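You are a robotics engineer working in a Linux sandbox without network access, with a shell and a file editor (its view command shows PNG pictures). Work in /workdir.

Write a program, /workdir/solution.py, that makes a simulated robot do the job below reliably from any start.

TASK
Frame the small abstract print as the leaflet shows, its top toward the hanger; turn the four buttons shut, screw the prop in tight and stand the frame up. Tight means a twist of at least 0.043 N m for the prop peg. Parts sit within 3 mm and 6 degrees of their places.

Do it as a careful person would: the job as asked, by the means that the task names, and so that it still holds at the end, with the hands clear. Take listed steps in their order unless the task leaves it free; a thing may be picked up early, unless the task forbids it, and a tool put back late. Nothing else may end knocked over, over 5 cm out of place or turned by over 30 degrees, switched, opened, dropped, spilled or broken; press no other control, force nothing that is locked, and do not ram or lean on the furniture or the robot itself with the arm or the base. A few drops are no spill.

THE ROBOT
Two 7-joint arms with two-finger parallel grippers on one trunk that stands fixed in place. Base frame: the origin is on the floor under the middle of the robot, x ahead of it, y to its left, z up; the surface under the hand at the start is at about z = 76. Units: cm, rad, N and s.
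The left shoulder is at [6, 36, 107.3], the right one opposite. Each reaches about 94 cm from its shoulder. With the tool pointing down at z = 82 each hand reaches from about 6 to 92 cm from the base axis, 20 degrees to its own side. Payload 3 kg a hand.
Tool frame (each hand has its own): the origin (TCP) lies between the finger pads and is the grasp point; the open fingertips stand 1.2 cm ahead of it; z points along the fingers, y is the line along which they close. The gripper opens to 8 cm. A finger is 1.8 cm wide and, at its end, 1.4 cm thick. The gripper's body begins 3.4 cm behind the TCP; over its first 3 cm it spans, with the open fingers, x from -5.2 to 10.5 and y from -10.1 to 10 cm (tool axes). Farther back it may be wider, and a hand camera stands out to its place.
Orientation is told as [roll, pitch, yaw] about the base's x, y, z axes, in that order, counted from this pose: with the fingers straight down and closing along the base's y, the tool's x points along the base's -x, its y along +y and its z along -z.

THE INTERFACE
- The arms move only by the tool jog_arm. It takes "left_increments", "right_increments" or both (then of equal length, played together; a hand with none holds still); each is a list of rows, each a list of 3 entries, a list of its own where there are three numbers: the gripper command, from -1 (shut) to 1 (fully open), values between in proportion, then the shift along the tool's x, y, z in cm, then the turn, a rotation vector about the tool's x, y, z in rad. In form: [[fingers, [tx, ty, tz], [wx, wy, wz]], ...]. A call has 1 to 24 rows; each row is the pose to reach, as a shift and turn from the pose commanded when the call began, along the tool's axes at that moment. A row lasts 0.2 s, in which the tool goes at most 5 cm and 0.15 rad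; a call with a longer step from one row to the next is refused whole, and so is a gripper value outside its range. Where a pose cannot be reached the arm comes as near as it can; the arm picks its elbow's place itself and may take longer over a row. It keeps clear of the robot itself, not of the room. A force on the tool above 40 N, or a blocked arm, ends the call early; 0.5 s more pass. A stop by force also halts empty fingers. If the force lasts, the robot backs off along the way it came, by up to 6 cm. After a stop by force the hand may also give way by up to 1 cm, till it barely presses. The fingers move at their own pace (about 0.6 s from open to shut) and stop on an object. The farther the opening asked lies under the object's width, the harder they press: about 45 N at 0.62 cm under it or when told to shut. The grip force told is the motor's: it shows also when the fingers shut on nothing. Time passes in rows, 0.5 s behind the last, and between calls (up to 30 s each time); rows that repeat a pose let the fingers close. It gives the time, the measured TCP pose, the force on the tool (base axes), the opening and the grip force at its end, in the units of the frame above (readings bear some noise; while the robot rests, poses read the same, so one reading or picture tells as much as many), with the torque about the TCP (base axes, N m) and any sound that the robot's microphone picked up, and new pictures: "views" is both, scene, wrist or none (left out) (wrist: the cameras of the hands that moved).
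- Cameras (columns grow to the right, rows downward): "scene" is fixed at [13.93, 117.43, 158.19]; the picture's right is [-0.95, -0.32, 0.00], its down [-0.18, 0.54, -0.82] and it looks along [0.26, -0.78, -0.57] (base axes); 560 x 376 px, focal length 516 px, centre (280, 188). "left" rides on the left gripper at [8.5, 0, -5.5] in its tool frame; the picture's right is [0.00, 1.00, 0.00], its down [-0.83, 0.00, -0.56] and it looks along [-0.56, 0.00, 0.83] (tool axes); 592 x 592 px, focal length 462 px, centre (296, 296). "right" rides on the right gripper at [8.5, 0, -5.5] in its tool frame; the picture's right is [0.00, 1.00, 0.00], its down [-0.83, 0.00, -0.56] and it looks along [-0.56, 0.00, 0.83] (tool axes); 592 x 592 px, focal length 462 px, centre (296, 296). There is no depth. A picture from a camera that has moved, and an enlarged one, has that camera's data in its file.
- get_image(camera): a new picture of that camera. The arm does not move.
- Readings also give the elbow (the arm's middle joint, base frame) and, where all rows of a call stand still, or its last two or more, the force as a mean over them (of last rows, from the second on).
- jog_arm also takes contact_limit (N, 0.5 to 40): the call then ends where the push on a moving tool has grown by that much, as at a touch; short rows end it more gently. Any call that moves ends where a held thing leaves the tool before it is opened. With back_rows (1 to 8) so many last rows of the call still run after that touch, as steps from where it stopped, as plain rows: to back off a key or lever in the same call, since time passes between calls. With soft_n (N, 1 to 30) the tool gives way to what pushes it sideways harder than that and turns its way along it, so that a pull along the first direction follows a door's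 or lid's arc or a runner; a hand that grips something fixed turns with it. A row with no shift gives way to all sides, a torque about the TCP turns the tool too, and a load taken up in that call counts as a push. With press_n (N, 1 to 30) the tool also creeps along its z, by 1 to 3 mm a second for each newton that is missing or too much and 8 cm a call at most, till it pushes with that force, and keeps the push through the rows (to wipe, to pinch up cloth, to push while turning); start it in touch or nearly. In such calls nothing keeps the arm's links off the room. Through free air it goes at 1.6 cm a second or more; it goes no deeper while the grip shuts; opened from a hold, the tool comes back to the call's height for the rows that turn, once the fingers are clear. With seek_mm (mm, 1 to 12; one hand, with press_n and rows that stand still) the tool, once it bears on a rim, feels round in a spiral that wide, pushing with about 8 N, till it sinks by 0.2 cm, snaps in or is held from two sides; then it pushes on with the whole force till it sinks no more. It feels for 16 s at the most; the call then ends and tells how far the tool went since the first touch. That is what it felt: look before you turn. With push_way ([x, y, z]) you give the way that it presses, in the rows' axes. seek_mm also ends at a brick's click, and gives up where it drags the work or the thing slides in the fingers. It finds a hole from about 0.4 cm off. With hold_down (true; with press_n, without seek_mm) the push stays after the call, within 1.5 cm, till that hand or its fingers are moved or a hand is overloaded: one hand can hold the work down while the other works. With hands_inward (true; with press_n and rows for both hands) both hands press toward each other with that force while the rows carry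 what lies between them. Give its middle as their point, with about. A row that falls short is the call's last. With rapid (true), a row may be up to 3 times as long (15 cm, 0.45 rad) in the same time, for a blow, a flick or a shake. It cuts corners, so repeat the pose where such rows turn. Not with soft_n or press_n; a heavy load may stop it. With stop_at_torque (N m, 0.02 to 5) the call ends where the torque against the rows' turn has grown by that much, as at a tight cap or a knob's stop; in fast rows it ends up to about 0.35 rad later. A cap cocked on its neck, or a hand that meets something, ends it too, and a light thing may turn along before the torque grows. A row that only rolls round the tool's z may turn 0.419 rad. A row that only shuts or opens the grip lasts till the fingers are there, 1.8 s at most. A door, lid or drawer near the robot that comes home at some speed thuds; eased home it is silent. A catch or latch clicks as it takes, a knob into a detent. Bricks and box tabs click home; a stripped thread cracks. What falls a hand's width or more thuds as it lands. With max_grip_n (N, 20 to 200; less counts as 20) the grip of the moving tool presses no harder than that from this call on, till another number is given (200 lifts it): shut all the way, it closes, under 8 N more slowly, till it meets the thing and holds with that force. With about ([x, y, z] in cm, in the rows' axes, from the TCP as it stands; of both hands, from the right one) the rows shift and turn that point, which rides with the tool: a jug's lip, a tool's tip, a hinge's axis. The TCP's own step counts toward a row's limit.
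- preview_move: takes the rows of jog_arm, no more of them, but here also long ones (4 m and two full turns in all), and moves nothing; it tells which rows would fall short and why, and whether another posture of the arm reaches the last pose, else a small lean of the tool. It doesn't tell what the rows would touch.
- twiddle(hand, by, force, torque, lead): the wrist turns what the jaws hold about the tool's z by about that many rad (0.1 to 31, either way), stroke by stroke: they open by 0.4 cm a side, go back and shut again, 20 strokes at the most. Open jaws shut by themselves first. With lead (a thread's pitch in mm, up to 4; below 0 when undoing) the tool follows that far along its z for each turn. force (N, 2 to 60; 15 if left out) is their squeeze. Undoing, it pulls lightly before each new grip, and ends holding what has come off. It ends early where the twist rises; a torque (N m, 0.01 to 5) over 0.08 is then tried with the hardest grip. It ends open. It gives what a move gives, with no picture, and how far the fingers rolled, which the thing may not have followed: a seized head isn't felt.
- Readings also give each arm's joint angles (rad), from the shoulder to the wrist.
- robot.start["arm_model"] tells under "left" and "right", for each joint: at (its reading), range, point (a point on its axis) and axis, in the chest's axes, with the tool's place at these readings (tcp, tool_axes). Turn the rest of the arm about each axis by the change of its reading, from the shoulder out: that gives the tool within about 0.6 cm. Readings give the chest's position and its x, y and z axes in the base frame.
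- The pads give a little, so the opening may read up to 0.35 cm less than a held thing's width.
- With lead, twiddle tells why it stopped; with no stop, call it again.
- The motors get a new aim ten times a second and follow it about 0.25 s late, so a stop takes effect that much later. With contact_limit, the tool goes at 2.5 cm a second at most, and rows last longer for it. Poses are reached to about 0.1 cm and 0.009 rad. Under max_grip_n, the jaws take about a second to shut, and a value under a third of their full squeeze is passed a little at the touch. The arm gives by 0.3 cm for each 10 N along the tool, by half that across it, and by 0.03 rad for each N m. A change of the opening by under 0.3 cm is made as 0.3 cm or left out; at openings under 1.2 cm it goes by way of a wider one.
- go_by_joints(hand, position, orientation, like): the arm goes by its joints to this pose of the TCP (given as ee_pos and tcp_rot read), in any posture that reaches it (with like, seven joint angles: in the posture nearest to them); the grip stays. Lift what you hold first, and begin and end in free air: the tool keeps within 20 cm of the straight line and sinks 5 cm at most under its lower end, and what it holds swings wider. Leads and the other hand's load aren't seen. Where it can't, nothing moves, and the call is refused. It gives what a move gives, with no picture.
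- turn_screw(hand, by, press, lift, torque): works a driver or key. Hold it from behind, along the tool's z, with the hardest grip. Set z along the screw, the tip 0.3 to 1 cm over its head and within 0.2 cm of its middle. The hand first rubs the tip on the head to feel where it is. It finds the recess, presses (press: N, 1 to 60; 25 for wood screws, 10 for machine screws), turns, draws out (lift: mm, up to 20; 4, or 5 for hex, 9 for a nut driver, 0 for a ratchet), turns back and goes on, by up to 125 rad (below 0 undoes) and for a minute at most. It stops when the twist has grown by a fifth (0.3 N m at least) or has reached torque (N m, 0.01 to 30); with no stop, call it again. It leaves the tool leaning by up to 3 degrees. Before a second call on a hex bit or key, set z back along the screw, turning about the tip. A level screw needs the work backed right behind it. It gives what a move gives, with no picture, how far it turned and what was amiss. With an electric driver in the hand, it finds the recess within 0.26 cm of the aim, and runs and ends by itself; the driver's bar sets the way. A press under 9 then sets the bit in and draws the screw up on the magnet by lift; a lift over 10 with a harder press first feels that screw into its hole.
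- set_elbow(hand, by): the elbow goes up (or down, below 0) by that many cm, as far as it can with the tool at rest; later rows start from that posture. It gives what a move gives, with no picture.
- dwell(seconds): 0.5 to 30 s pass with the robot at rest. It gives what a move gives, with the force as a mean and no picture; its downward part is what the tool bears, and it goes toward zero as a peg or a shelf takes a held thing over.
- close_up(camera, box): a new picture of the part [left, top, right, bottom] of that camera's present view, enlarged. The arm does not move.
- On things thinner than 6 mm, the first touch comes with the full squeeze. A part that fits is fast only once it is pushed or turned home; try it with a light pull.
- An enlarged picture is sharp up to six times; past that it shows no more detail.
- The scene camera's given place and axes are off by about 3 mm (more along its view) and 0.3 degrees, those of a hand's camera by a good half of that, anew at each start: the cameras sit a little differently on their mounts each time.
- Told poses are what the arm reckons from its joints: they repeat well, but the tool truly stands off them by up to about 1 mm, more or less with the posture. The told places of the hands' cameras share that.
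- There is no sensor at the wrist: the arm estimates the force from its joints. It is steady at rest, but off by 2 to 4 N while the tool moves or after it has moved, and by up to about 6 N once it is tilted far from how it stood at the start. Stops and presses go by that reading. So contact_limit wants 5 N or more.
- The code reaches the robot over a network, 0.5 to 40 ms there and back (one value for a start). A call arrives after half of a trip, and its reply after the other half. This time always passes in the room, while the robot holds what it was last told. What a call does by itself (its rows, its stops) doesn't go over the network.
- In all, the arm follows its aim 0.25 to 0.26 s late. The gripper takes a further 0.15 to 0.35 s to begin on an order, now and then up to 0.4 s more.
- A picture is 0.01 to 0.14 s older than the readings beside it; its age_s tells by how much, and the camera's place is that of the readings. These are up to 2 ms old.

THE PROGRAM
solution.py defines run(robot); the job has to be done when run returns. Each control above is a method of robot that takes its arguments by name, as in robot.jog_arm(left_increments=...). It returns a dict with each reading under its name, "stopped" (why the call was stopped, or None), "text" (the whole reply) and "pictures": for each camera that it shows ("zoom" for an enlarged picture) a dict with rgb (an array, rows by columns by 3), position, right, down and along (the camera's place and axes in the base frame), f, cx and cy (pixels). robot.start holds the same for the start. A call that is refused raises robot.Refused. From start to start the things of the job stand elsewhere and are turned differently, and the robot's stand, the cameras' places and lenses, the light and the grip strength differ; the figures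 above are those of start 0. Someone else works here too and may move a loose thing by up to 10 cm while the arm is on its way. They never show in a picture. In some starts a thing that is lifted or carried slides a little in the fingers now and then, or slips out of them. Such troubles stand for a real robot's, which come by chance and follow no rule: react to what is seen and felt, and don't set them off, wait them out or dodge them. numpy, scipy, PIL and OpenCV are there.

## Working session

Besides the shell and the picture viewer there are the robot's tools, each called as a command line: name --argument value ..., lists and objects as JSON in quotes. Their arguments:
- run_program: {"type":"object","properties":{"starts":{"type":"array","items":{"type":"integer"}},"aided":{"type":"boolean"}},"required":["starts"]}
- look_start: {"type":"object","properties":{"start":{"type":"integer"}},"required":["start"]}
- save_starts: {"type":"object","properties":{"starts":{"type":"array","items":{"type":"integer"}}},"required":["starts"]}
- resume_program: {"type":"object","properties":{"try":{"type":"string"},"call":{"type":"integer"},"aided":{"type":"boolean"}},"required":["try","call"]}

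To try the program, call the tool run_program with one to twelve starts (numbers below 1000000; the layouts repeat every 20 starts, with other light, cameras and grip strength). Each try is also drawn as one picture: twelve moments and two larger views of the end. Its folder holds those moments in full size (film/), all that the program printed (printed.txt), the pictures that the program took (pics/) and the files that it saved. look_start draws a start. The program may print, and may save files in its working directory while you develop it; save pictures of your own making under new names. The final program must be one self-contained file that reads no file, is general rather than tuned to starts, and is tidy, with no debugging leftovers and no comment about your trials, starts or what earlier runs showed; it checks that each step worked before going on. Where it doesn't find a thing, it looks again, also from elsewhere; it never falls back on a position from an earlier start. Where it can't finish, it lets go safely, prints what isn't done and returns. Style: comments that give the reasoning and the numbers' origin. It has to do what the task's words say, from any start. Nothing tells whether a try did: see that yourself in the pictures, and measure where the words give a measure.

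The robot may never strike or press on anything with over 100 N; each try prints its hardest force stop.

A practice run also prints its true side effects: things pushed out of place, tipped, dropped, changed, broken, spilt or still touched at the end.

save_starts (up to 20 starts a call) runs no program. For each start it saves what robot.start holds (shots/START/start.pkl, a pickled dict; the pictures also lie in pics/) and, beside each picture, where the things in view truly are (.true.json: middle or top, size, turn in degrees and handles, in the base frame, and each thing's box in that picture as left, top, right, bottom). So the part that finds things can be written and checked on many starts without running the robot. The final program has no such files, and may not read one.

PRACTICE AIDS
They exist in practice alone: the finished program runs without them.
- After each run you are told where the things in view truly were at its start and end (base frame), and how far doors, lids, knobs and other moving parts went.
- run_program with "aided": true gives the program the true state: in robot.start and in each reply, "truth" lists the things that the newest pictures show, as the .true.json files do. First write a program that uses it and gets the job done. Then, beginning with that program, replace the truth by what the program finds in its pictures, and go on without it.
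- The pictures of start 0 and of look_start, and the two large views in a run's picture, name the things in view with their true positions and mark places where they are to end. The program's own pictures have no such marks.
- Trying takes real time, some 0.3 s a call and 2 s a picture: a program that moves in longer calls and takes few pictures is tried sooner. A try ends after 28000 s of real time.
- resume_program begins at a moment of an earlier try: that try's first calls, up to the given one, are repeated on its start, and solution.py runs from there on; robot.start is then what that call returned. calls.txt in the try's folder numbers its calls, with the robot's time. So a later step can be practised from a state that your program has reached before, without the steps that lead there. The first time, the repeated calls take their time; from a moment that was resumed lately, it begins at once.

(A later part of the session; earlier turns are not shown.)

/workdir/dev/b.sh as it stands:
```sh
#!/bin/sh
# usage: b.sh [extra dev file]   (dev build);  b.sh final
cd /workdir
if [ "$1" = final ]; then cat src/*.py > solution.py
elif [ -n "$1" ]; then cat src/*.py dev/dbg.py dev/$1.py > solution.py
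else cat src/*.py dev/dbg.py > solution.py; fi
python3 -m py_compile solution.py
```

resume_program --try "078_start109" --call 135 --aided true

```text
start 109: the program ran to its end; ended at 222 s after 3 calls; force stops 0; side effects: none; picture: runs/079_start109/film.png
truly, at the start (base frame, cm): small photo frame middle [74.2, 5.7, 77.1], turned 87.0 degrees; small pane middle [66.0, 40.4, 78.7], turned -85.0 degrees; window mount middle [67.3, 24.5, 78.7], turned -85.0 degrees; small abstract print middle [66.5, -13.5, 78.7], turned -87.0 degrees; small backing board middle [67.4, -29.4, 79.2], turned 93.0 degrees; prop peg middle [79.6, -20.8, 80.7], turned -87.0 degrees; print board middle [69.4, -21.3, 77.6], turned -87.0 degrees; upper left turn button middle [69.3, -1.3, 78.6], turned to 0.0 degrees (shut 0.0, open 180.0); upper right turn button middle [68.0, 13.2, 78.6], turned to 0.0 degrees (shut 0.0, open 180.0); pane board middle [66.7, 32.5, 77.3], turned -85.0 degrees; lower left turn button middle [79.8, -1.8, 78.6], turned to 0.0 degrees (shut 0.0, open 180.0); checked cloth middle [89.8, -33.2, 76.6], its own corners [[96.4, -37.8, 76.5], [98.1, -40.6, 76.3], [98.7, -40.0, 76.1], [90.2, -32.1, 76.9]], 26% lying open; right table drawer middle [74.7, -38.3, 67.1], slid to 0.0 (shut 0.0, open 34.0); lower right turn button middle [78.5, 12.7, 78.6], turned to 0.0 degrees (shut 0.0, open 180.0); spray bottle trigger middle [82.4, 48.6, 98.5], turned to -0.0 degrees (shut 0.0, open 20.0); spray bottle middle [83.0, 45.0, 89.5], turned -80.0 degrees
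truly, at the end (base frame, cm): small photo frame middle [78.0, 5.2, 77.1], turned 91.0 degrees; small pane middle [78.0, 5.1, 77.1], turned -89.0 degrees; window mount middle [78.0, 4.9, 77.9], turned -90.0 degrees; small abstract print middle [66.5, -13.5, 78.7], turned -87.0 degrees; small backing board middle [67.4, -29.4, 79.2], turned 93.0 degrees; prop peg middle [79.6, -20.8, 80.7], turned -87.0 degrees; lower right turn button middle [82.0, 12.4, 78.6], turned to 0.0 degrees (shut 0.0, open 180.0); upper right turn button middle [71.5, 12.3, 78.6], turned to 0.0 degrees (shut 0.0, open 180.0); upper left turn button middle [73.6, -2.1, 78.6], turned to 0.0 degrees (shut 0.0, open 180.0); lower left turn button middle [84.1, -2.0, 78.6], turned to 0.0 degrees (shut 0.0, open 180.0); left table drawer middle [74.7, 19.0, 67.1], slid to 0.0 (shut 0.0, open 34.0); pane board middle [66.7, 32.5, 77.3], turned -85.0 degrees; framing leaflet middle [105.0, 11.8, 88.4], turned -90.0 degrees; dry-wipe marker middle [87.6, 34.6, 76.9], turned -108.0 degrees; print board middle [69.4, -21.3, 77.6], turned -87.0 degrees; marker cap middle [92.5, 33.0, 76.9], turned -108.0 degrees
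truly, parts that move: upper left turn button turns from 0 (shut) to 180 (open) degrees: 0 at the start, 0 to 0 on the way, 0 at the end; upper right turn button turns from 0 (shut) to 180 (open) degrees: 0 at the start, 0 to 0 on the way, 0 at the end; lower left turn button turns from 0 (shut) to 180 (open) degrees: 0 at the start, 0 to 0 on the way, 0 at the end; right table drawer slides from 0 (shut) to 340 (open) mm: 0 at the start, 0 to 0 on the way, 0 at the end; lower right turn button turns from 0 (shut) to 180 (open) degrees: 0 at the start, 0 to 0 on the way, 0 at the end; spray bottle trigger turns from 0 (shut) to 20 (open) degrees: -0 at the start, -0 to -0 on the way, -0 at the end; left table drawer slides from 0 (shut) to 340 (open) mm: 0 at the start, 0 to 0 on the way, 0 at the end
None [77.92, 10.63, 86.14] [0.155, -0.003, 0.009] [-1.0, -0.1, -0.8] 0.28 0.1
['clock: 219.7', "left joints allow a turn about the tool's z of: [4.363, -1.745]"]
0.0 17.3 ['clock: 220.8']
0.0 17.2 ['clock: 221.9']
small photo frame [78.0, 5.2, 77.1] 91.0 0 [76.0, 78.3]
window mount [78.0, 4.9, 77.9] -90.0 4 [77.3, 78.5]
```

resume_program --try "078_start109" --call 132 --aided true

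```text
start 109: the program ran to its end; ended at 219 s after 3 calls; force stops 0; side effects: fr mount is still touched; picture: runs/080_start109/film.png
truly, at the start (base frame, cm): small photo frame middle [74.2, 5.7, 77.1], turned 87.0 degrees; small pane middle [66.0, 40.4, 78.7], turned -85.0 degrees; window mount middle [67.3, 24.5, 78.7], turned -85.0 degrees; small abstract print middle [66.5, -13.5, 78.7], turned -87.0 degrees; small backing board middle [67.4, -29.4, 79.2], turned 93.0 degrees; prop peg middle [79.6, -20.8, 80.7], turned -87.0 degrees; print board middle [69.4, -21.3, 77.6], turned -87.0 degrees; upper left turn button middle [69.3, -1.3, 78.6], turned to 0.0 degrees (shut 0.0, open 180.0); upper right turn button middle [68.0, 13.2, 78.6], turned to 0.0 degrees (shut 0.0, open 180.0); pane board middle [66.7, 32.5, 77.3], turned -85.0 degrees; lower left turn button middle [79.8, -1.8, 78.6], turned to 0.0 degrees (shut 0.0, open 180.0); checked cloth middle [89.8, -33.2, 76.6], its own corners [[96.4, -37.8, 76.5], [98.1, -40.6, 76.3], [98.7, -40.0, 76.1], [90.2, -32.1, 76.9]], 26% lying open; right table drawer middle [74.7, -38.3, 67.1], slid to 0.0 (shut 0.0, open 34.0); lower right turn button middle [78.5, 12.7, 78.6], turned to 0.0 degrees (shut 0.0, open 180.0); spray bottle trigger middle [82.4, 48.6, 98.5], turned to -0.0 degrees (shut 0.0, open 20.0); spray bottle middle [83.0, 45.0, 89.5], turned -80.0 degrees
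truly, at the end (base frame, cm): small photo frame middle [78.0, 5.2, 77.1], turned 91.0 degrees; small pane middle [78.0, 5.1, 77.1], turned -89.0 degrees; window mount middle [67.3, 24.5, 84.8], turned -85.0 degrees; small abstract print middle [66.5, -13.5, 78.7], turned -87.0 degrees; pane board middle [66.7, 32.5, 77.3], turned -85.0 degrees; upper right turn button middle [71.5, 12.3, 78.6], turned to 0.0 degrees (shut 0.0, open 180.0); spray bottle middle [83.0, 45.0, 89.5], turned -80.0 degrees; dry-wipe marker middle [87.6, 34.6, 76.9], turned -108.0 degrees; left table drawer middle [74.7, 19.0, 67.1], slid to 0.0 (shut 0.0, open 34.0); lower right turn button middle [82.0, 12.4, 78.6], turned to 0.0 degrees (shut 0.0, open 180.0); upper left turn button middle [73.6, -2.1, 78.6], turned to 0.0 degrees (shut 0.0, open 180.0); marker cap middle [92.5, 33.0, 76.9], turned -108.0 degrees; spray bottle trigger middle [82.4, 48.6, 98.5], turned to -0.0 degrees (shut 0.0, open 20.0); print board middle [69.4, -21.3, 77.6], turned -87.0 degrees; lower left turn button middle [84.1, -2.0, 78.6], turned to 0.0 degrees (shut 0.0, open 180.0); tumbler middle [98.0, 36.0, 80.6], turned -90.0 degrees
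truly, parts that move: upper left turn button turns from 0 (shut) to 180 (open) degrees: 0 at the start, 0 to 0 on the way, 0 at the end; upper right turn button turns from 0 (shut) to 180 (open) degrees: 0 at the start, 0 to 0 on the way, 0 at the end; lower left turn button turns from 0 (shut) to 180 (open) degrees: 0 at the start, 0 to 0 on the way, 0 at the end; right table drawer slides from 0 (shut) to 340 (open) mm: 0 at the start, 0 to 0 on the way, 0 at the end; lower right turn button turns from 0 (shut) to 180 (open) degrees: 0 at the start, 0 to 0 on the way, 0 at the end; spray bottle trigger turns from 0 (shut) to 20 (open) degrees: -0 at the start, -0 to -0 on the way, -0 at the end; left table drawer slides from 0 (shut) to 340 (open) mm: 0 at the start, 0 to 0 on the way, 0 at the end
None [66.88, 29.92, 85.55] [0.003, 0.0, 0.08] [-0.5, -0.6, -1.6] 1.65 22.3
['clock: 216.3', "right joints allow a turn about the tool's z of: [1.571, -4.014]"]
1.65 22.2 ['clock: 217.4']
1.65 22.1 ['clock: 218.6']
small photo frame [78.0, 5.2, 77.1] 91.0 0 [76.0, 78.3]
window mount [67.3, 24.5, 84.8] -85.0 0 [84.6, 84.9]
```

```bash
cd /workdir && dev/b.sh final && md5sum solution.py
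```

```text
9e517e3078c45ea86e33ba2e47c7a4d6  solution.py
```

```bash
cd /workdir && ls runs | wc -l; grep -l "framed and the frame stands" runs/*/printed.txt | wc -l; grep -h -i -E "slipped|Stopped:" runs/*/printed.txt | sed -E 's/Not done.*//' | sort | uniq -c | sort -rn | head -20; echo; grep -o -E "(slid|ih)\([^)]*\)" runs/0[5-7]*/printed.txt | sed 's#runs/##; s#/printed.txt##' | head -50; echo; grep -h -E " (put_mount|offer_up<put_mount|put_backing|offer_up<put_backing|offer_up<lay_in|pick_peg<screw_in_peg|enter_peg<screw_in_peg) " runs/07[34]*/log.txt | awk '{for(i=1;i<=NF;i++) if($i=="w") print $4, $(i+1)}' | sort | uniq -c | awk '$3<2.1' | head -40
```

```text
169
64
      7 Stopped: the plate does not show in the hand. 
      7 Stopped: end of test. 
      2 Stopped: the tilted frame does not show clearly. 
      2 Stopped: the print does not lie flat in the frame. 
      2 Stopped: the print could not be turned over. 
      2 Stopped: the backing does not lie flat in the frame. 
      1 ['fingers rolled: 7.522', 'strokes: 5', 'stopped: the twist at the wrist rose to the torque asked for']
      1 ['fingers rolled: 0.035', 'strokes: 2', 'stopped: the twist at the wrist rose to the torque asked for']
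      1 Stopped: the right arm did not get to [79.2 -7.6 98.1]: out of reach. 
      1 Stopped: the right arm did not get to [ 34.3 -16.2  92.2]: out of reach. 
      1 Stopped: the right arm did not get to [ 30.6 -15.   92.2]: out of reach. 
      1 Stopped: the print does not show clearly. 
      1 Stopped: the peg did not find its hole. 
      1 Stopped: the peg could not be picked up. 
      1 Stopped: the pane is nowhere to be seen. 
      1 Stopped: the left arm did not get to [83.8  5.8 80. ]: out of reach. 
      1 Stopped: the left arm did not get to [45.   5.1 91.6]: out of reach. 
      1 Stopped: the left arm did not get to [40. 23. 99.]: out of reach. 
      1 Stopped: the left arm did not get to [ 78.    3.6 102.5]: out of reach. 
      1 Stopped: the left arm did not get to [ 35.  -16.9  99. ]: out of reach. 

061_start73:slid(-1.94 0.23 -0.1)
062_start20:slid(%.2f %.2f %.1f)
062_start69:slid(%.2f %.2f %.1f)
062_start73:slid(%.2f %.2f %.1f)
062_start77:slid(%.2f %.2f %.1f)
063_start73:ih(0.3 -0.8)
063_start73:ih(0.1 0.4)
063_start73:ih(-0.8 -0.0)
063_start73:ih(0.8 -0.0)
063_start77:ih(0.4 0.1)
064_start72:ih(-0.1 -0.9)
064_start73:ih(-0.0 -0.8)
064_start73:ih(0.3 -0.2)
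073_start108:ih(0.3 0.0)
074_start115:ih(-0.2 -0.7)

      1 offer_up<lay_in 0.2
      1 offer_up<lay_in 0.22
      6 offer_up<lay_in 0.23
      3 offer_up<lay_in 0.24
      3 offer_up<lay_in 0.25
      2 offer_up<lay_in 0.27
      2 offer_up<lay_in 0.28
      1 offer_up<put_backing 1.94
      3 offer_up<put_backing 1.95
      2 offer_up<put_backing 1.97
      2 offer_up<put_backing 1.98
      5 offer_up<put_mount 1.65
      1 offer_up<put_mount 1.66
      3 offer_up<put_mount 1.68
      1 put_backing 1.92
      3 put_backing 1.94
      9 put_backing 1.95
      5 put_backing 1.97
      6 put_backing 1.98
     13 put_mount 1.65
      2 put_mount 1.66
     11 put_mount 1.68
      1 put_mount 1.7
```

```bash
cd /workdir; md5sum solution.py; wc -l src/*.py; cat src/a_core.py
```

```text
9e517e3078c45ea86e33ba2e47c7a4d6  solution.py
  234 src/a_core.py
  341 src/b_vision.py
  736 src/c_steps.py
 1311 total
"""Frame the small abstract print, shut the four buttons, screw in the prop and stand the frame up.

The order is the leaflet's: into the frame, which lies face down, go the pane, the window mount, the print
(face down, its arrow toward the hanger) and the backing; then come the buttons and the prop peg.

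The plates have 1 mm of play a side, which is less than the cameras' told places are good for. So each hand
camera is first calibrated on the frame. Each part is measured, by fitting its edges to a picture, just before
it is taken, and the free hand watches a carried part and the frame together while the two are lined up.
Each step is checked by the opening, by touch or in a picture, and is done again if it has not worked.

Lengths are in cm and angles in rad, in the base frame unless said otherwise.
"""
import math
from collections import namedtuple

import cv2
import numpy as np
from scipy.optimize import least_squares
from scipy.spatial.transform import Rotation

# ---------------------------------------------------------------- the robot
# These figures are from the robot's description.
X, Y, Z = np.eye(3)
DOWN = np.diag([-1.0, 1.0, -1.0])            # tool axes at roll = pitch = yaw = 0
CAMERA_AT = np.array([8.5, 0.0, -5.5])       # hand camera in the tool frame; below, its right, down and along
CAMERA_AXES = np.array([[0, 1, 0], [-0.8274, 0, -0.5616], [-0.5616, 0, 0.8274]]).T
SHOULDER_X, SHOULDER_Y = 6, 36
TIP = 1.2                                    # the fingertips stand this far ahead of the TCP
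HARD, LIGHT = 200, 20                        # N: the two ends of max_grip_n
MOST_ROWS = 24

deg = math.radians


class Trouble(Exception):
    """A step did not work; the message says which."""


class Lost(Trouble):
    """The thing in the hand has slipped out of it."""


def unit(v):
    return np.asarray(v, float) / np.linalg.norm(v)


def turn(axis, angle):
    return Rotation.from_rotvec(unit(axis) * angle).as_matrix()


def rotvec(R):
    return Rotation.from_matrix(R).as_rotvec()


def wrap(angle, period=2 * math.pi):
    return (angle + period / 2) % period - period / 2


class Pose:
    """A rigid placement: origin p, axes in the columns of R. Called with points, it places them."""

    def __init__(self, p, R=np.eye(3)):
        self.p, self.R = np.array(p, float), np.array(R, float)

    def __call__(self, points):
        return np.asarray(points, float) @ self.R.T + self.p

    def __mul__(self, other):
        return Pose(self(other.p), self.R @ other.R)

    def inv(self):
        return Pose(-self.R.T @ self.p, self.R.T)

    def shifted(self, d):
        return Pose(self.p + d, self.R)

    def turned(self, axis, angle, about):
        Q = turn(axis, angle)
        return Pose(about + Q @ (self.p - about), Q @ self.R)

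    @property
    def yaw(self):
        return math.atan2(self.R[1, 0], self.R[0, 0])


def nudge(v):
    """The pose of a shift v[:3] and a rotation vector v[3:]."""
    return Pose(v[:3], Rotation.from_rotvec(v[3:]).as_matrix())


def level(x, y, z, yaw):
    return Pose([x, y, z], turn(Z, yaw))


def in_plane(x, y, yaw):
    return level(x, y, 0, yaw)


def flat(pose, z):
    return level(*pose.p[:2], z, pose.yaw)


def close(a, b, shift, angle):
    return np.linalg.norm(a.p - b.p) < shift and np.linalg.norm(rotvec(a.R.T @ b.R)) < angle


def line(a, b, step):
    """Poses from a (left out) to b, in steps within what a row allows (5 cm, 0.15 rad)."""
    w = rotvec(b.R @ a.R.T)
    n = max(1, math.ceil(np.linalg.norm(b.p - a.p) / step), math.ceil(np.linalg.norm(w) / 0.13))
    return [Pose(a.p + (b.p - a.p) * s, Rotation.from_rotvec(w * s).as_matrix() @ a.R) for s in np.arange(1, n + 1) / n]


def tool_down(point, yaw):
    return Pose(point, turn(Z, yaw) @ DOWN)


def camera_pose(eye, target, down=X):
    """The tool pose that puts its camera at eye, looking at target, with the picture's down toward `down`."""
    along = unit(np.subtract(target, eye))
    down = unit(down - along * (down @ along))
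    R = np.array([np.cross(down, along), down, along]).T @ CAMERA_AXES.T
    return Pose(np.asarray(eye) - R @ CAMERA_AT, R)


class Hand:
    """One arm with its gripper and camera."""

    def __init__(self, cell, name):
        self.cell, self.name = cell, name
        self.side = 1 if name == "left" else -1
        # Rows count from the commanded pose, so that is kept. `asked` is the opening that the next rows will ask for.
        self.aim, self.asked = self.pose, self.read("opening")
        self.mount_error = Pose([0, 0, 0])    # the true camera in the told camera's axes

    def read(self, key):
        return self.cell.last[f"{self.name}_{key}"]

    @property
    def pose(self):
        return Pose(self.read("ee_pos"), Rotation.from_euler("xyz", self.read("tcp_rot")).as_matrix() @ DOWN)

    @property
    def arrived(self):
        """A free arm comes within 1 mm and 0.009 rad of its aim."""
        return close(self.aim, self.pose, 0.15, 0.012)

    @property
    def loaded(self):
        """Told to shut, the fingers are still apart. The thinnest part reads 0.2 between the pads."""
        return self.asked == 0 and self.read("opening") > 0.1

    def holds(self, width):
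        """The opening fits a part of that width. The pads give, so it may read a good deal less."""
        return width * 0.5 < self.read("opening") < width + 0.25

    def span(self, point):
        """How far the point lies from the shoulder, seen from above."""
        return math.dist(point[:2], (SHOULDER_X, SHOULDER_Y * self.side))

    def farthest(self, y, radius):
        """The x at which a point at y lies that far from the shoulder."""
        return SHOULDER_X + math.sqrt(radius ** 2 - (y - SHOULDER_Y * self.side) ** 2)

    def follow(self, poses, openings=None, **options):
        """Go through the poses, one row each. Returns why the arm stopped early, or None."""
        openings = [self.asked] * len(poses) if openings is None else openings
        for i in range(0, len(poses), MOST_ROWS):
            batch = list(zip(poses, openings))[i:i + MOST_ROWS]
            steps = [(self.aim.inv() * pose, opening) for pose, opening in batch]
            rows = [[float(np.clip(opening / 4 - 1, -1, 1)), step.p.tolist(), rotvec(step.R).tolist()] for step, opening in steps]
            reply = self.cell.call("jog_arm", **{f"{self.name}_increments": rows}, **options)
            self.aim, self.asked = batch[-1]
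            if reply["stopped"] or "out of reach" in reply["text"]:
                self.aim = self.pose
                return reply["stopped"] or "out of reach"
        return None

    def move(self, *goals, step=4.0, **options):
        """Go to the goals in turn, in straight lines and by at most `step` a row."""
        return self.follow([q for a, b in zip((self.aim,) + goals, goals) for q in line(a, b, step)], **options)

    def go(self, *goals, step=4.0):
        """Move through free air, where a stop or a pose out of reach is trouble."""
        loaded = self.loaded
        stopped = self.move(*goals, step=step)
        if loaded and not self.loaded:
            raise Lost(f"a part slipped out of the {self.name} hand")
        if stopped:
            raise Trouble(f"the {self.name} arm did not get to {goals[-1].p.round(1)}: {stopped}")
        if not self.arrived:
            self.cell.rest()
            if not self.arrived:    # a stop or a press has moved the commanded pose
                self.aim = self.pose

    def swing(self, goal, like):
        """Go to the goal by the joints, in the posture nearest to `like`."""
        try:
            reply = self.cell.call("go_by_joints", hand=self.name, position=goal.p.tolist(), like=like,
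                                   orientation=Rotation.from_matrix(goal.R @ DOWN).as_euler("xyz").tolist())
            self.aim = self.pose if reply["stopped"] else goal
        except self.cell.robot.Refused:
            pass    # nothing has moved, and the next rows go on from the posture that it has

    def land(self, touch):
        """Come down to the touch from 8 mm over it, the last 4 mm at 2.5 mm a second, so that the fingertips do not knock."""
        return self.follow([touch.shifted(Z * z) for z in (0.6, *np.linspace(0.4, 0, 9))])

    def jaws(self, opening, **options):
        return self.follow([self.aim], [opening], **options)

    def take(self, grip, width, limit, force=HARD):
        """Go the last bit to the grip slowly and shut, unless the fingers land on something with `limit` newtons."""
        if not self.move(grip, step=0.4, contact_limit=limit):
            self.jaws(0, max_grip_n=force)
        return self.holds(width)


class Cell:
    """The robot and its newest readings."""

    def __init__(self, robot):
        self.robot, self.last = robot, robot.start
        self.left, self.right = Hand(self, "left"), Hand(self, "right")

    def call(self, name, **arguments):
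        reply = getattr(self.robot, name)(**arguments)
        if "left_ee_pos" in reply:
            self.last = reply
        return reply

    def rest(self):
        """Let the arms come to rest. When a call returns, they may still have a millimetre or two to go."""
        self.call("dwell", seconds=0.6)
```

```bash
cd /workdir; cat src/b_vision.py
```

```text
# ---------------------------------------------------------------- the parts
# Their sizes were measured in close pictures and by touch. A part's x runs along its length toward the
# picture's bottom (away from the hanger), and its origin is the middle of its upper face as it lies.
TABLE = 76.0
FRAME = np.array([10.55, 8.0])       # half sizes, as are the next three
REBATE = np.array([9.0, 6.45])
PLATE = np.array([8.9, 6.35])        # pane, mount, print and backing alike
WINDOW = np.array([6.95, 4.62])
THICK = 0.3
FRAME_DEPTH = 2.2
LEDGE = -1.25                        # the rebate's floor, from the frame's back
CORNER = np.array([*FRAME, -FRAME_DEPTH])   # the front corner at the bottom left, as the frame lies
BUTTON = np.array([5.25, 7.2])       # the four pivots, from the frame's middle
TAB = 1.3                            # from a button's pivot to the middle of its tab
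BOSS = 7.25                          # the peg's hole, from the backing's middle
BOSS_RADIUS, BOSS_HEIGHT = 1.1, 1.0
BOSS_TOP = LEDGE + 4 * THICK + BOSS_HEIGHT
PEG_RADIUS, PEG_LENGTH = 0.6, 8.3
PEG_TOP = 8.6                        # of the peg screwed home, over the frame's back

# The plates wait in pairs on two boards, each plate across two rails.
ON_RAILS = TABLE + 2.6 + THICK       # a plate's upper face
RAIL_END = 5.0                       # the rails end this far to both sides of a plate's middle
PAIR = 16.0                          # between the two plates of a board
PEG_PLACE = np.array([12.8, 8, 0])   # the block with the peg, from the backing
PEG_FOOT = TABLE + 0.6

# ---------------------------------------------------------------- finding them in pictures
# An edge is sought as a step of one tint from outside to inside. Most parts are bluer than the wood
# around them, and the backing is yellower; shadows hardly change either.
COOL = np.array([-1.0, 0.0, 1.0])
YELLOW = np.array([0.0, 1.5, -1.5])
BRIGHT = np.ones(3) / 3 ** 0.5
ANY = np.zeros(3)

GRAIN = 0.3   # px: so well a clear piece of edge is found
SWELL = 0.5   # px: by about so much a camera's blur shifts all of a part's edges outward or inward

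# Spreads: how far a part may be off in its three shifts and three turns. A tiny one holds that freedom fast.
FLAT = np.array([5, 5, 1e-3, 1e-5, 1e-5, 1])            # it lies flat at a known height
LOOSE = np.array([5, 5, 0.3, 0.005, 0.005, 1])          # the same, seen by a camera that is not calibrated
ROUND = np.array([5, 5, 1e-3, 1e-5, 1e-5, 1e-5])        # flat, and its turn does not show
PINCHED = np.array([5, 5, 0.1, 0.01, 0.01, 1])          # between the pads a plate slides, but hardly tips
LEANING = np.array([5, 5, 1e-3, 0.03, 0.05, 1e-5])      # the peg stands loosely in its block
GRIPPED = np.array([0.2, 0.2, 1e-3, 0.03, 0.03, 1e-5])  # the peg between the pads


class View:
    """A hand camera's picture with the camera's place."""

    def __init__(self, picture, mount_error):
        self.rgb = picture["rgb"].astype(np.float32)
        self.f, self.centre = picture["f"], np.array([picture["cx"], picture["cy"]])
        self.told = Pose(picture["position"], np.array([picture[k] for k in ("right", "down", "along")]).T)
        self.camera = self.told * mount_error

    def project(self, points, camera=None):
        q = (camera or self.camera).inv()(points)
        return self.centre + self.f * q[..., :2] / np.maximum(q[..., 2:], 1e-3)

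    def sample(self, pixels):
        """Colours at the pixels; NaN outside the picture. OpenCV counts from the first pixel's middle."""
        grid = (pixels - 0.5).astype(np.float32).reshape(-1, pixels.shape[-2], 2)
        colours = cv2.remap(self.rgb, grid, None, cv2.INTER_LINEAR, borderValue=[np.nan] * 3)
        return colours.reshape(pixels.shape[:-1] + (3,))

    def colour(self, pose, middle, half):
        """The mean colour of a rectangle on a part's face."""
        ticks = np.linspace(-1, 1, 9)
        spots = np.stack(np.meshgrid(ticks * half[0], ticks * half[1], [0]), -1)[:, :, 0] + middle
        return self.sample(self.project(pose(spots))).mean((0, 1))

    def coolness(self, pose, middle, half):
        colour = self.colour(pose, middle, half)
        return colour @ COOL / colour.sum()


# A model tells, for an eye in the part's own axes, the pieces of edge that show: (middle, half run, normal, tint).
def sides(half):
    """For each side of a rectangle: its middle, its outward normal and half its run."""
    for axis in (0, 1):
        for sign in (1, -1):
            out = np.eye(3)[axis] * sign
            yield out * half[axis], out, np.eye(3)[1 - axis] * half[1 - axis]


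def pieces(middle, out, run, tint):
    """An edge cut into pieces of about 2 cm, less 0.5 cm at each corner, so that a hidden stretch spoils only its own."""
    length = np.linalg.norm(run) - 0.5
    n = max(2, round(length))
    return [(middle + unit(run) * length * (2 * i + 1 - n) / n, unit(run) * length / n, out, tint) for i in range(n)]


def outline(half, eye, tint, hole=False):
    """The edges of a plate that show against the background: where a side face shows, its far edge."""
    edges = []
    for middle, out, run in sides(half):
        out = -out if hole else out
        face_shows = (eye - middle) @ out > 0
        lower = face_shows == (eye[2] > 0)
        edges += pieces(middle - Z * THICK * lower, out, run, tint)
    return edges


def cool_edges(eye):
    return outline(PLATE, eye, COOL)


def plain_edges(eye):
    return outline(PLATE, eye, ANY)


def mount_edges(eye):
    return outline(PLATE, eye, BRIGHT) + outline(WINDOW, eye, COOL, hole=True)


def backing_edges(eye):
    """Its upper face's outline, less the end that the hand hides and the 4 cm beside the hanger, which is yellower still."""
    edges = [piece for middle, out, run in sides(PLATE) if out[0] < 1 for piece in pieces(middle, out, run, YELLOW)]
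    return [edge for edge in edges if np.linalg.norm(edge[0] + X * PLATE[0]) > 2]


def full_frame_edges(eye):
    """The outer edge of the frame's back: lighter than a side face, bluer than the table."""
    return [piece for middle, out, run in sides(FRAME)
            for piece in pieces(middle, out, run, BRIGHT if (eye - middle) @ out > 0 else COOL)]


def frame_edges(eye):
    """The same, with the rebate's rim where its wall shows."""
    walls = [(middle, -out, run) for middle, out, run in sides(REBATE) if (eye - middle) @ out < 0]
    return full_frame_edges(eye) + [piece for wall in walls for piece in pieces(*wall, BRIGHT)]


def flank_edges(eye):
    """The front and back edges of the frame's side faces that show."""
    faces = [(middle, run) for middle, out, run in sides(FRAME) if (eye - middle) @ out > 0]
    return [piece for middle, run in faces for z, out in ((0, Z), (-FRAME_DEPTH, -Z))
            for piece in pieces(middle + Z * z, out, run, COOL)]


def shank_edges(eye):
    """The two sides of the dark peg's lower half, which the fingers leave free. Its origin is the tip of its thread."""
    across = unit(np.cross(Z, eye))
    return [piece for out in (across, -across) for piece in pieces(out * PEG_RADIUS + Z * 2.8, out, Z * 2.3, -BRIGHT)]


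def peg_edges(eye):
    """The sides and the round top of the peg where it sticks out of its block."""
    across, ball = unit(np.cross(Z, eye)), Z * (PEG_LENGTH - PEG_RADIUS)
    up = unit(np.cross(eye - ball, across))
    edges = [piece for out in (across, -across) for piece in pieces(out * PEG_RADIUS + Z * 5.3, out, Z * 2.8, -BRIGHT)]
    for a in np.linspace(-1, 1, 5):
        out, run = up * math.cos(a) + across * math.sin(a), across * math.cos(a) - up * math.sin(a)
        edges.append((ball + out * PEG_RADIUS, run * 0.08, out, -BRIGHT))
    return edges


def boss_edges(eye):
    """The dark boss's outline: its top's rim on the far side, its foot on the near one."""
    outs = [turn(Z, a) @ X for a in np.arange(16) * math.pi / 8]
    return [(out * BOSS_RADIUS - Z * BOSS_HEIGHT * (out @ eye > 0), np.cross(Z, out) * 0.12, out, -BRIGHT) for out in outs]


# flank: how far a side face may seem to stick out; turn: how far round the search goes.
Part = namedtuple("Part", "name edges half tint flank turn")
THE_FRAME = Part("frame", frame_edges, FRAME, COOL, 1.2, deg(90))
THE_FULL_FRAME = THE_FRAME._replace(edges=full_frame_edges)
THE_PANE = Part("pane", cool_edges, PLATE, COOL, 0, deg(30))
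THE_MOUNT = Part("window mount", mount_edges, PLATE, COOL, 0, deg(30))
THE_PRINT = Part("print", cool_edges, PLATE, COOL, 0, deg(30))
THE_BACKING = Part("backing", plain_edges, PLATE, YELLOW, 0, deg(30))


class Edges:
    """A part's edges as one view should show them, and the picture's answer up to `reach` px across each piece."""

    STEP = 0.5   # px between samples across an edge

    def __init__(self, view, model, pose, reach):
        self.view = view
        middle, run, out, tint = map(np.array, zip(*model(pose.inv()(view.camera.p))))
        self.points, self.out = middle, out
        self.pixels = view.project(pose(middle))
        spots = view.project(pose(middle[:, None] + run[:, None] * np.linspace(-0.9, 0.9, 14)[:, None]))
        way = spots[:, -1] - spots[:, 0]
        normal = way[:, ::-1] * [1, -1] / np.linalg.norm(way, axis=1, keepdims=True)
        self.normal = normal * np.sign(np.sum(normal * (view.project(pose(middle + out * 0.1)) - self.pixels), 1))[:, None]
        self.offsets = np.arange(-reach, reach + 0.01, self.STEP)
        # The step is taken over 2 px, the width of a blurred edge, and as a share of the brightness there.
        across = np.arange(-reach - 1, reach + 1.01, self.STEP)
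        profile = view.sample(spots[:, :, None] + self.normal[:, None, None] * across[:, None]).mean(1)
        step = (profile[:, :-4] - profile[:, 4:]) / (np.nan_to_num(profile).mean((1, 2))[:, None, None] + 20)
        tinted = np.maximum(np.sum(step * tint[:, None], 2), 0)
        self.answer = np.nan_to_num(np.where(tint.any(1)[:, None], tinted, np.linalg.norm(step, axis=2)))

    def shift(self, pose, camera=None):
        """How far each piece has moved across itself, in px, with the part at this pose."""
        return np.sum((self.view.project(pose(self.points), camera) - self.pixels) * self.normal, 1)

    def peaks(self):
        """Where each piece's strongest answer lies (the top of a parabola), and a weight that is 0 without a clear edge."""
        rows, k = np.arange(len(self.answer)), np.argmax(self.answer[:, 1:-1], 1) + 1
        a, b, c = (self.answer[rows, k + i] for i in (-1, 0, 1))
        clear = (b >= a) & (b >= c) & (b > 0.025)    # grain gives about 0.01, a good edge 0.08 and more
        where = self.offsets[k] + self.STEP * (a - c) / np.minimum(2 * (a - 2 * b + c), -1e-9)
        return np.where(clear, where, 0), clear * np.minimum(b / 0.08, 1)


def sweep(view, model, pose, shift, angle):
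    """The best pose on a grid of shifts and turns in the part's own plane."""
    scale = view.f / np.linalg.norm(view.camera.p - pose.p)
    edges = Edges(view, model, pose, math.ceil(scale * (shift + 10 * angle)) + 2)    # a corner is about 10 cm out
    slope = np.array([edges.shift(pose * in_plane(*d)) for d in np.eye(3) * 0.01]) / 0.01
    s, a = np.linspace(-shift, shift, 31), np.linspace(-angle, angle, 25)
    grid = np.stack(np.meshgrid(s, s, a), -1).reshape(-1, 3)
    index = np.clip(np.rint((grid @ slope - edges.offsets[0]) / edges.STEP).astype(int), 0, len(edges.offsets) - 1)
    # The root keeps one strong edge from outvoting several faint ones.
    score = np.sqrt(edges.answer)[np.arange(len(edges.answer)), index].sum(1)
    return pose * in_plane(*grid[np.argmax(score)])


def fit(view, model, pose, shift=1.0, angle=deg(4), spread=FLAT, pivot=np.zeros(3)):
    """Fit the model's edges to the picture, from within shift and angle of the pose. The spreads count at the pivot.

    Returns the pose and, for each side (the ends first), the share of its pieces that lie within 1 px of an edge.
    """
    while shift > 0.25:    # about 3 px, from where least squares can take over
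        pose = sweep(view, model, pose, shift, angle)
        shift, angle = shift / 3, angle / 3
    v = np.zeros(7)        # the six freedoms and the swell, each in units of its spread

    def moved(v):
        return pose * Pose(pivot) * nudge(v[:6] * spread) * Pose(-pivot)
    for reach in (3, 2.5, 2.5):
        edges = Edges(view, model, moved(v), reach)
        where, weight = edges.peaks()

        def misfit(v):
            return edges.shift(moved(v)) + v[6] * SWELL - where
        v = least_squares(lambda v: np.r_[misfit(v) * weight / GRAIN, v], v, loss="soft_l1").x
    hit = (weight > 0) & (np.abs(misfit(v)) < 1)
    side = np.argmax(edges.out @ np.array([X, -X, Y, -Y]).T, 1)
    return moved(v), np.array([hit[side == k].mean() for k in np.unique(side)])


def fit_loosely(view, model, pose):
    """A fit for a camera that is not yet calibrated: things may seem up to 1 cm nearer or farther than they are."""
    fits = [fit(view, model, pose.shifted(Z * dz), spread=LOOSE) for dz in (0, 0.6, -0.6)]
    return max(fits, key=lambda found: found[1].sum())


def sound(hits):
    """A true fit has nearly all pieces on edges, but one side may be hidden; a false one has under half."""
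    return np.sort(hits)[1:].mean() >= 0.75 and np.sort(hits)[1] >= 0.55


def still_there(view, frame):
    """Whether a piece of an end and of a long side of the frame, half hidden under a hand, show where they should."""
    pose, hits = fit(view, full_frame_edges, frame, 0)
    return hits.reshape(2, 2).max(1).min() > 0.2 and close(pose, frame, 0.2, deg(1.5))


def search(view, part, around, reach):
    """The part's rough pose within reach of `around`: where each half of each side differs from what lies outside it."""
    cell, margin = 0.25, 56    # the margin, 14 cm, holds the largest part and the strips outside it
    n = round(reach / cell)
    ticks = np.arange(-n - margin, n + margin + 1) * cell
    grid = np.stack(np.meshgrid(ticks, ticks, [0], indexing="ij"), -1)[:, :, 0]
    best = (-np.inf, around)
    for yaw in np.arange(-part.turn, part.turn + 0.01, deg(3)):
        pose = around * in_plane(0, 0, yaw)
        colours = view.sample(view.project(pose(grid)))
        shade = np.nan_to_num(colours @ part.tint / (colours.sum(2) + 30)).astype(np.float32)
        steps = []
        for middle, out, run in sides(part.half):
            # Strips 0.75 cm wide and 0.6 cm from the edge fit on the frame's 1.55 cm rails and the mount's border.
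            mean = cv2.blur(shade, np.rint(np.abs(out * 0.75 + run * 0.8) / cell).astype(int)[1::-1].tolist())
            for at in (middle - run / 2, middle + run / 2):
                (a, b, _), (c, d, _) = (np.rint((at + out * w) / cell).astype(int) + margin for w in (-0.6, part.flank + 0.6))
                steps.append(mean[a:a + 2 * n + 1, b:b + 2 * n + 1] - mean[c:c + 2 * n + 1, d:d + 2 * n + 1])
        # The weakest of the eight steps counts extra, so that a corner of some larger sheet does not win.
        score = np.sqrt(np.maximum(steps, 0)).mean(0) + np.sqrt(np.maximum(np.min(steps, 0), 0))
        i, j = np.unravel_index(np.argmax(score), score.shape)
        if score[i, j] > best[0]:
            best = score[i, j], pose * in_plane((i - n) * cell, (j - n) * cell, 0)
    return best[1]


def find_peg(view, around, reach):
    """The peg's pose within reach of `around`, and the share of its edges that show.

    It is first sought as a line that is darker than what lies to both sides of it and beyond its top.
    """
    ticks = np.arange(-reach, reach + 0.01, 0.2)
    axes = around + np.stack(np.meshgrid(ticks, ticks, np.linspace(2.8, 8, 9)), -1).reshape(-1, 9, 3)
    across = unit(np.cross(Z, view.camera.p - around))
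    onward = unit(np.cross(view.camera.p - around, across))
    left, middle, right, beyond = (view.sample(view.project(axes + d)).sum(2) + 30 for d in (-across, 0, across, onward * 0.8))
    darker = np.nan_to_num(1 - np.c_[middle / np.minimum(left, right), np.repeat(middle[:, -1:] / beyond[:, -1:], 3, 1)])
    waist = axes[np.argmax(np.sqrt(np.maximum(darker, 0)).mean(1)), 4]
    # Its hole lets it lean by some 5 degrees.
    guesses = [Pose(waist, turn(Y, deg(lean))) * Pose(Z * (around[2] - waist[2])) for lean in (0, -4, 4)]
    fits = [fit(view, peg_edges, guess, 0.5, 0, LEANING) for guess in guesses]
    return max(((pose, hits.mean()) for pose, hits in fits), key=lambda found: found[1])


def best_supported(view, model, poses):
    """Of the poses, the one whose edges show best within 4 px, and the share of its pieces that do."""
    peaks = [Edges(view, model, pose, 4).peaks() for pose in poses]
    shares = [np.mean(weight * (1 - np.abs(where) / 12)) for where, weight in peaks]
    return poses[np.argmax(shares)], max(shares)


def check_arrow(view, picture):
    """The dark arrow on the print's back has the barbs of its head 2.5 cm from the middle, toward the top."""
    top, bottom = (view.colour(picture, [x, 1.5, 0], [0.3, 0.3]).sum() for x in (-2.5, 2.5))
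    if top > 0.8 * bottom:
        raise Trouble("the arrow on the print does not point to the hanger")


def fit_mount(views, frame):
    """How the camera sits on its mount, from views of the frame all round. Returns that and the frame's pose."""
    seen = [Edges(view, frame_edges, fit_loosely(view, frame_edges, frame)[0], 2) for view in views]
    peaks = [edges.peaks() for edges in seen]
    # The mount is told to about 1.5 mm (more along the view) and 0.2 degrees, each pose of the arm to about 0.3 mm.
    spread = np.r_[0.15, 0.15, 0.35, [deg(0.2)] * 3]
    arm_spread = np.repeat([0.03, deg(0.03)], 3)

    def misfit(v):
        """v holds the mount's error (6), the frame's place (3), the swell (1) and the arm's error at each view (6)."""
        mount, pose = nudge(v[:6] * spread), frame * in_plane(*v[6:9])
        parts = [v[:6], v[9:]]
        for edges, (where, weight), arm in zip(seen, peaks, v[10:].reshape(-1, 6) * arm_spread):
            parts.append((edges.shift(pose, edges.view.told * mount * nudge(arm)) + v[9] * SWELL - where) * weight / GRAIN)
        return np.concatenate(parts)

    v = least_squares(misfit, np.zeros(10 + 6 * len(views)), loss="soft_l1").x
    return nudge(v[:6] * spread), frame * in_plane(*v[6:9])
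```

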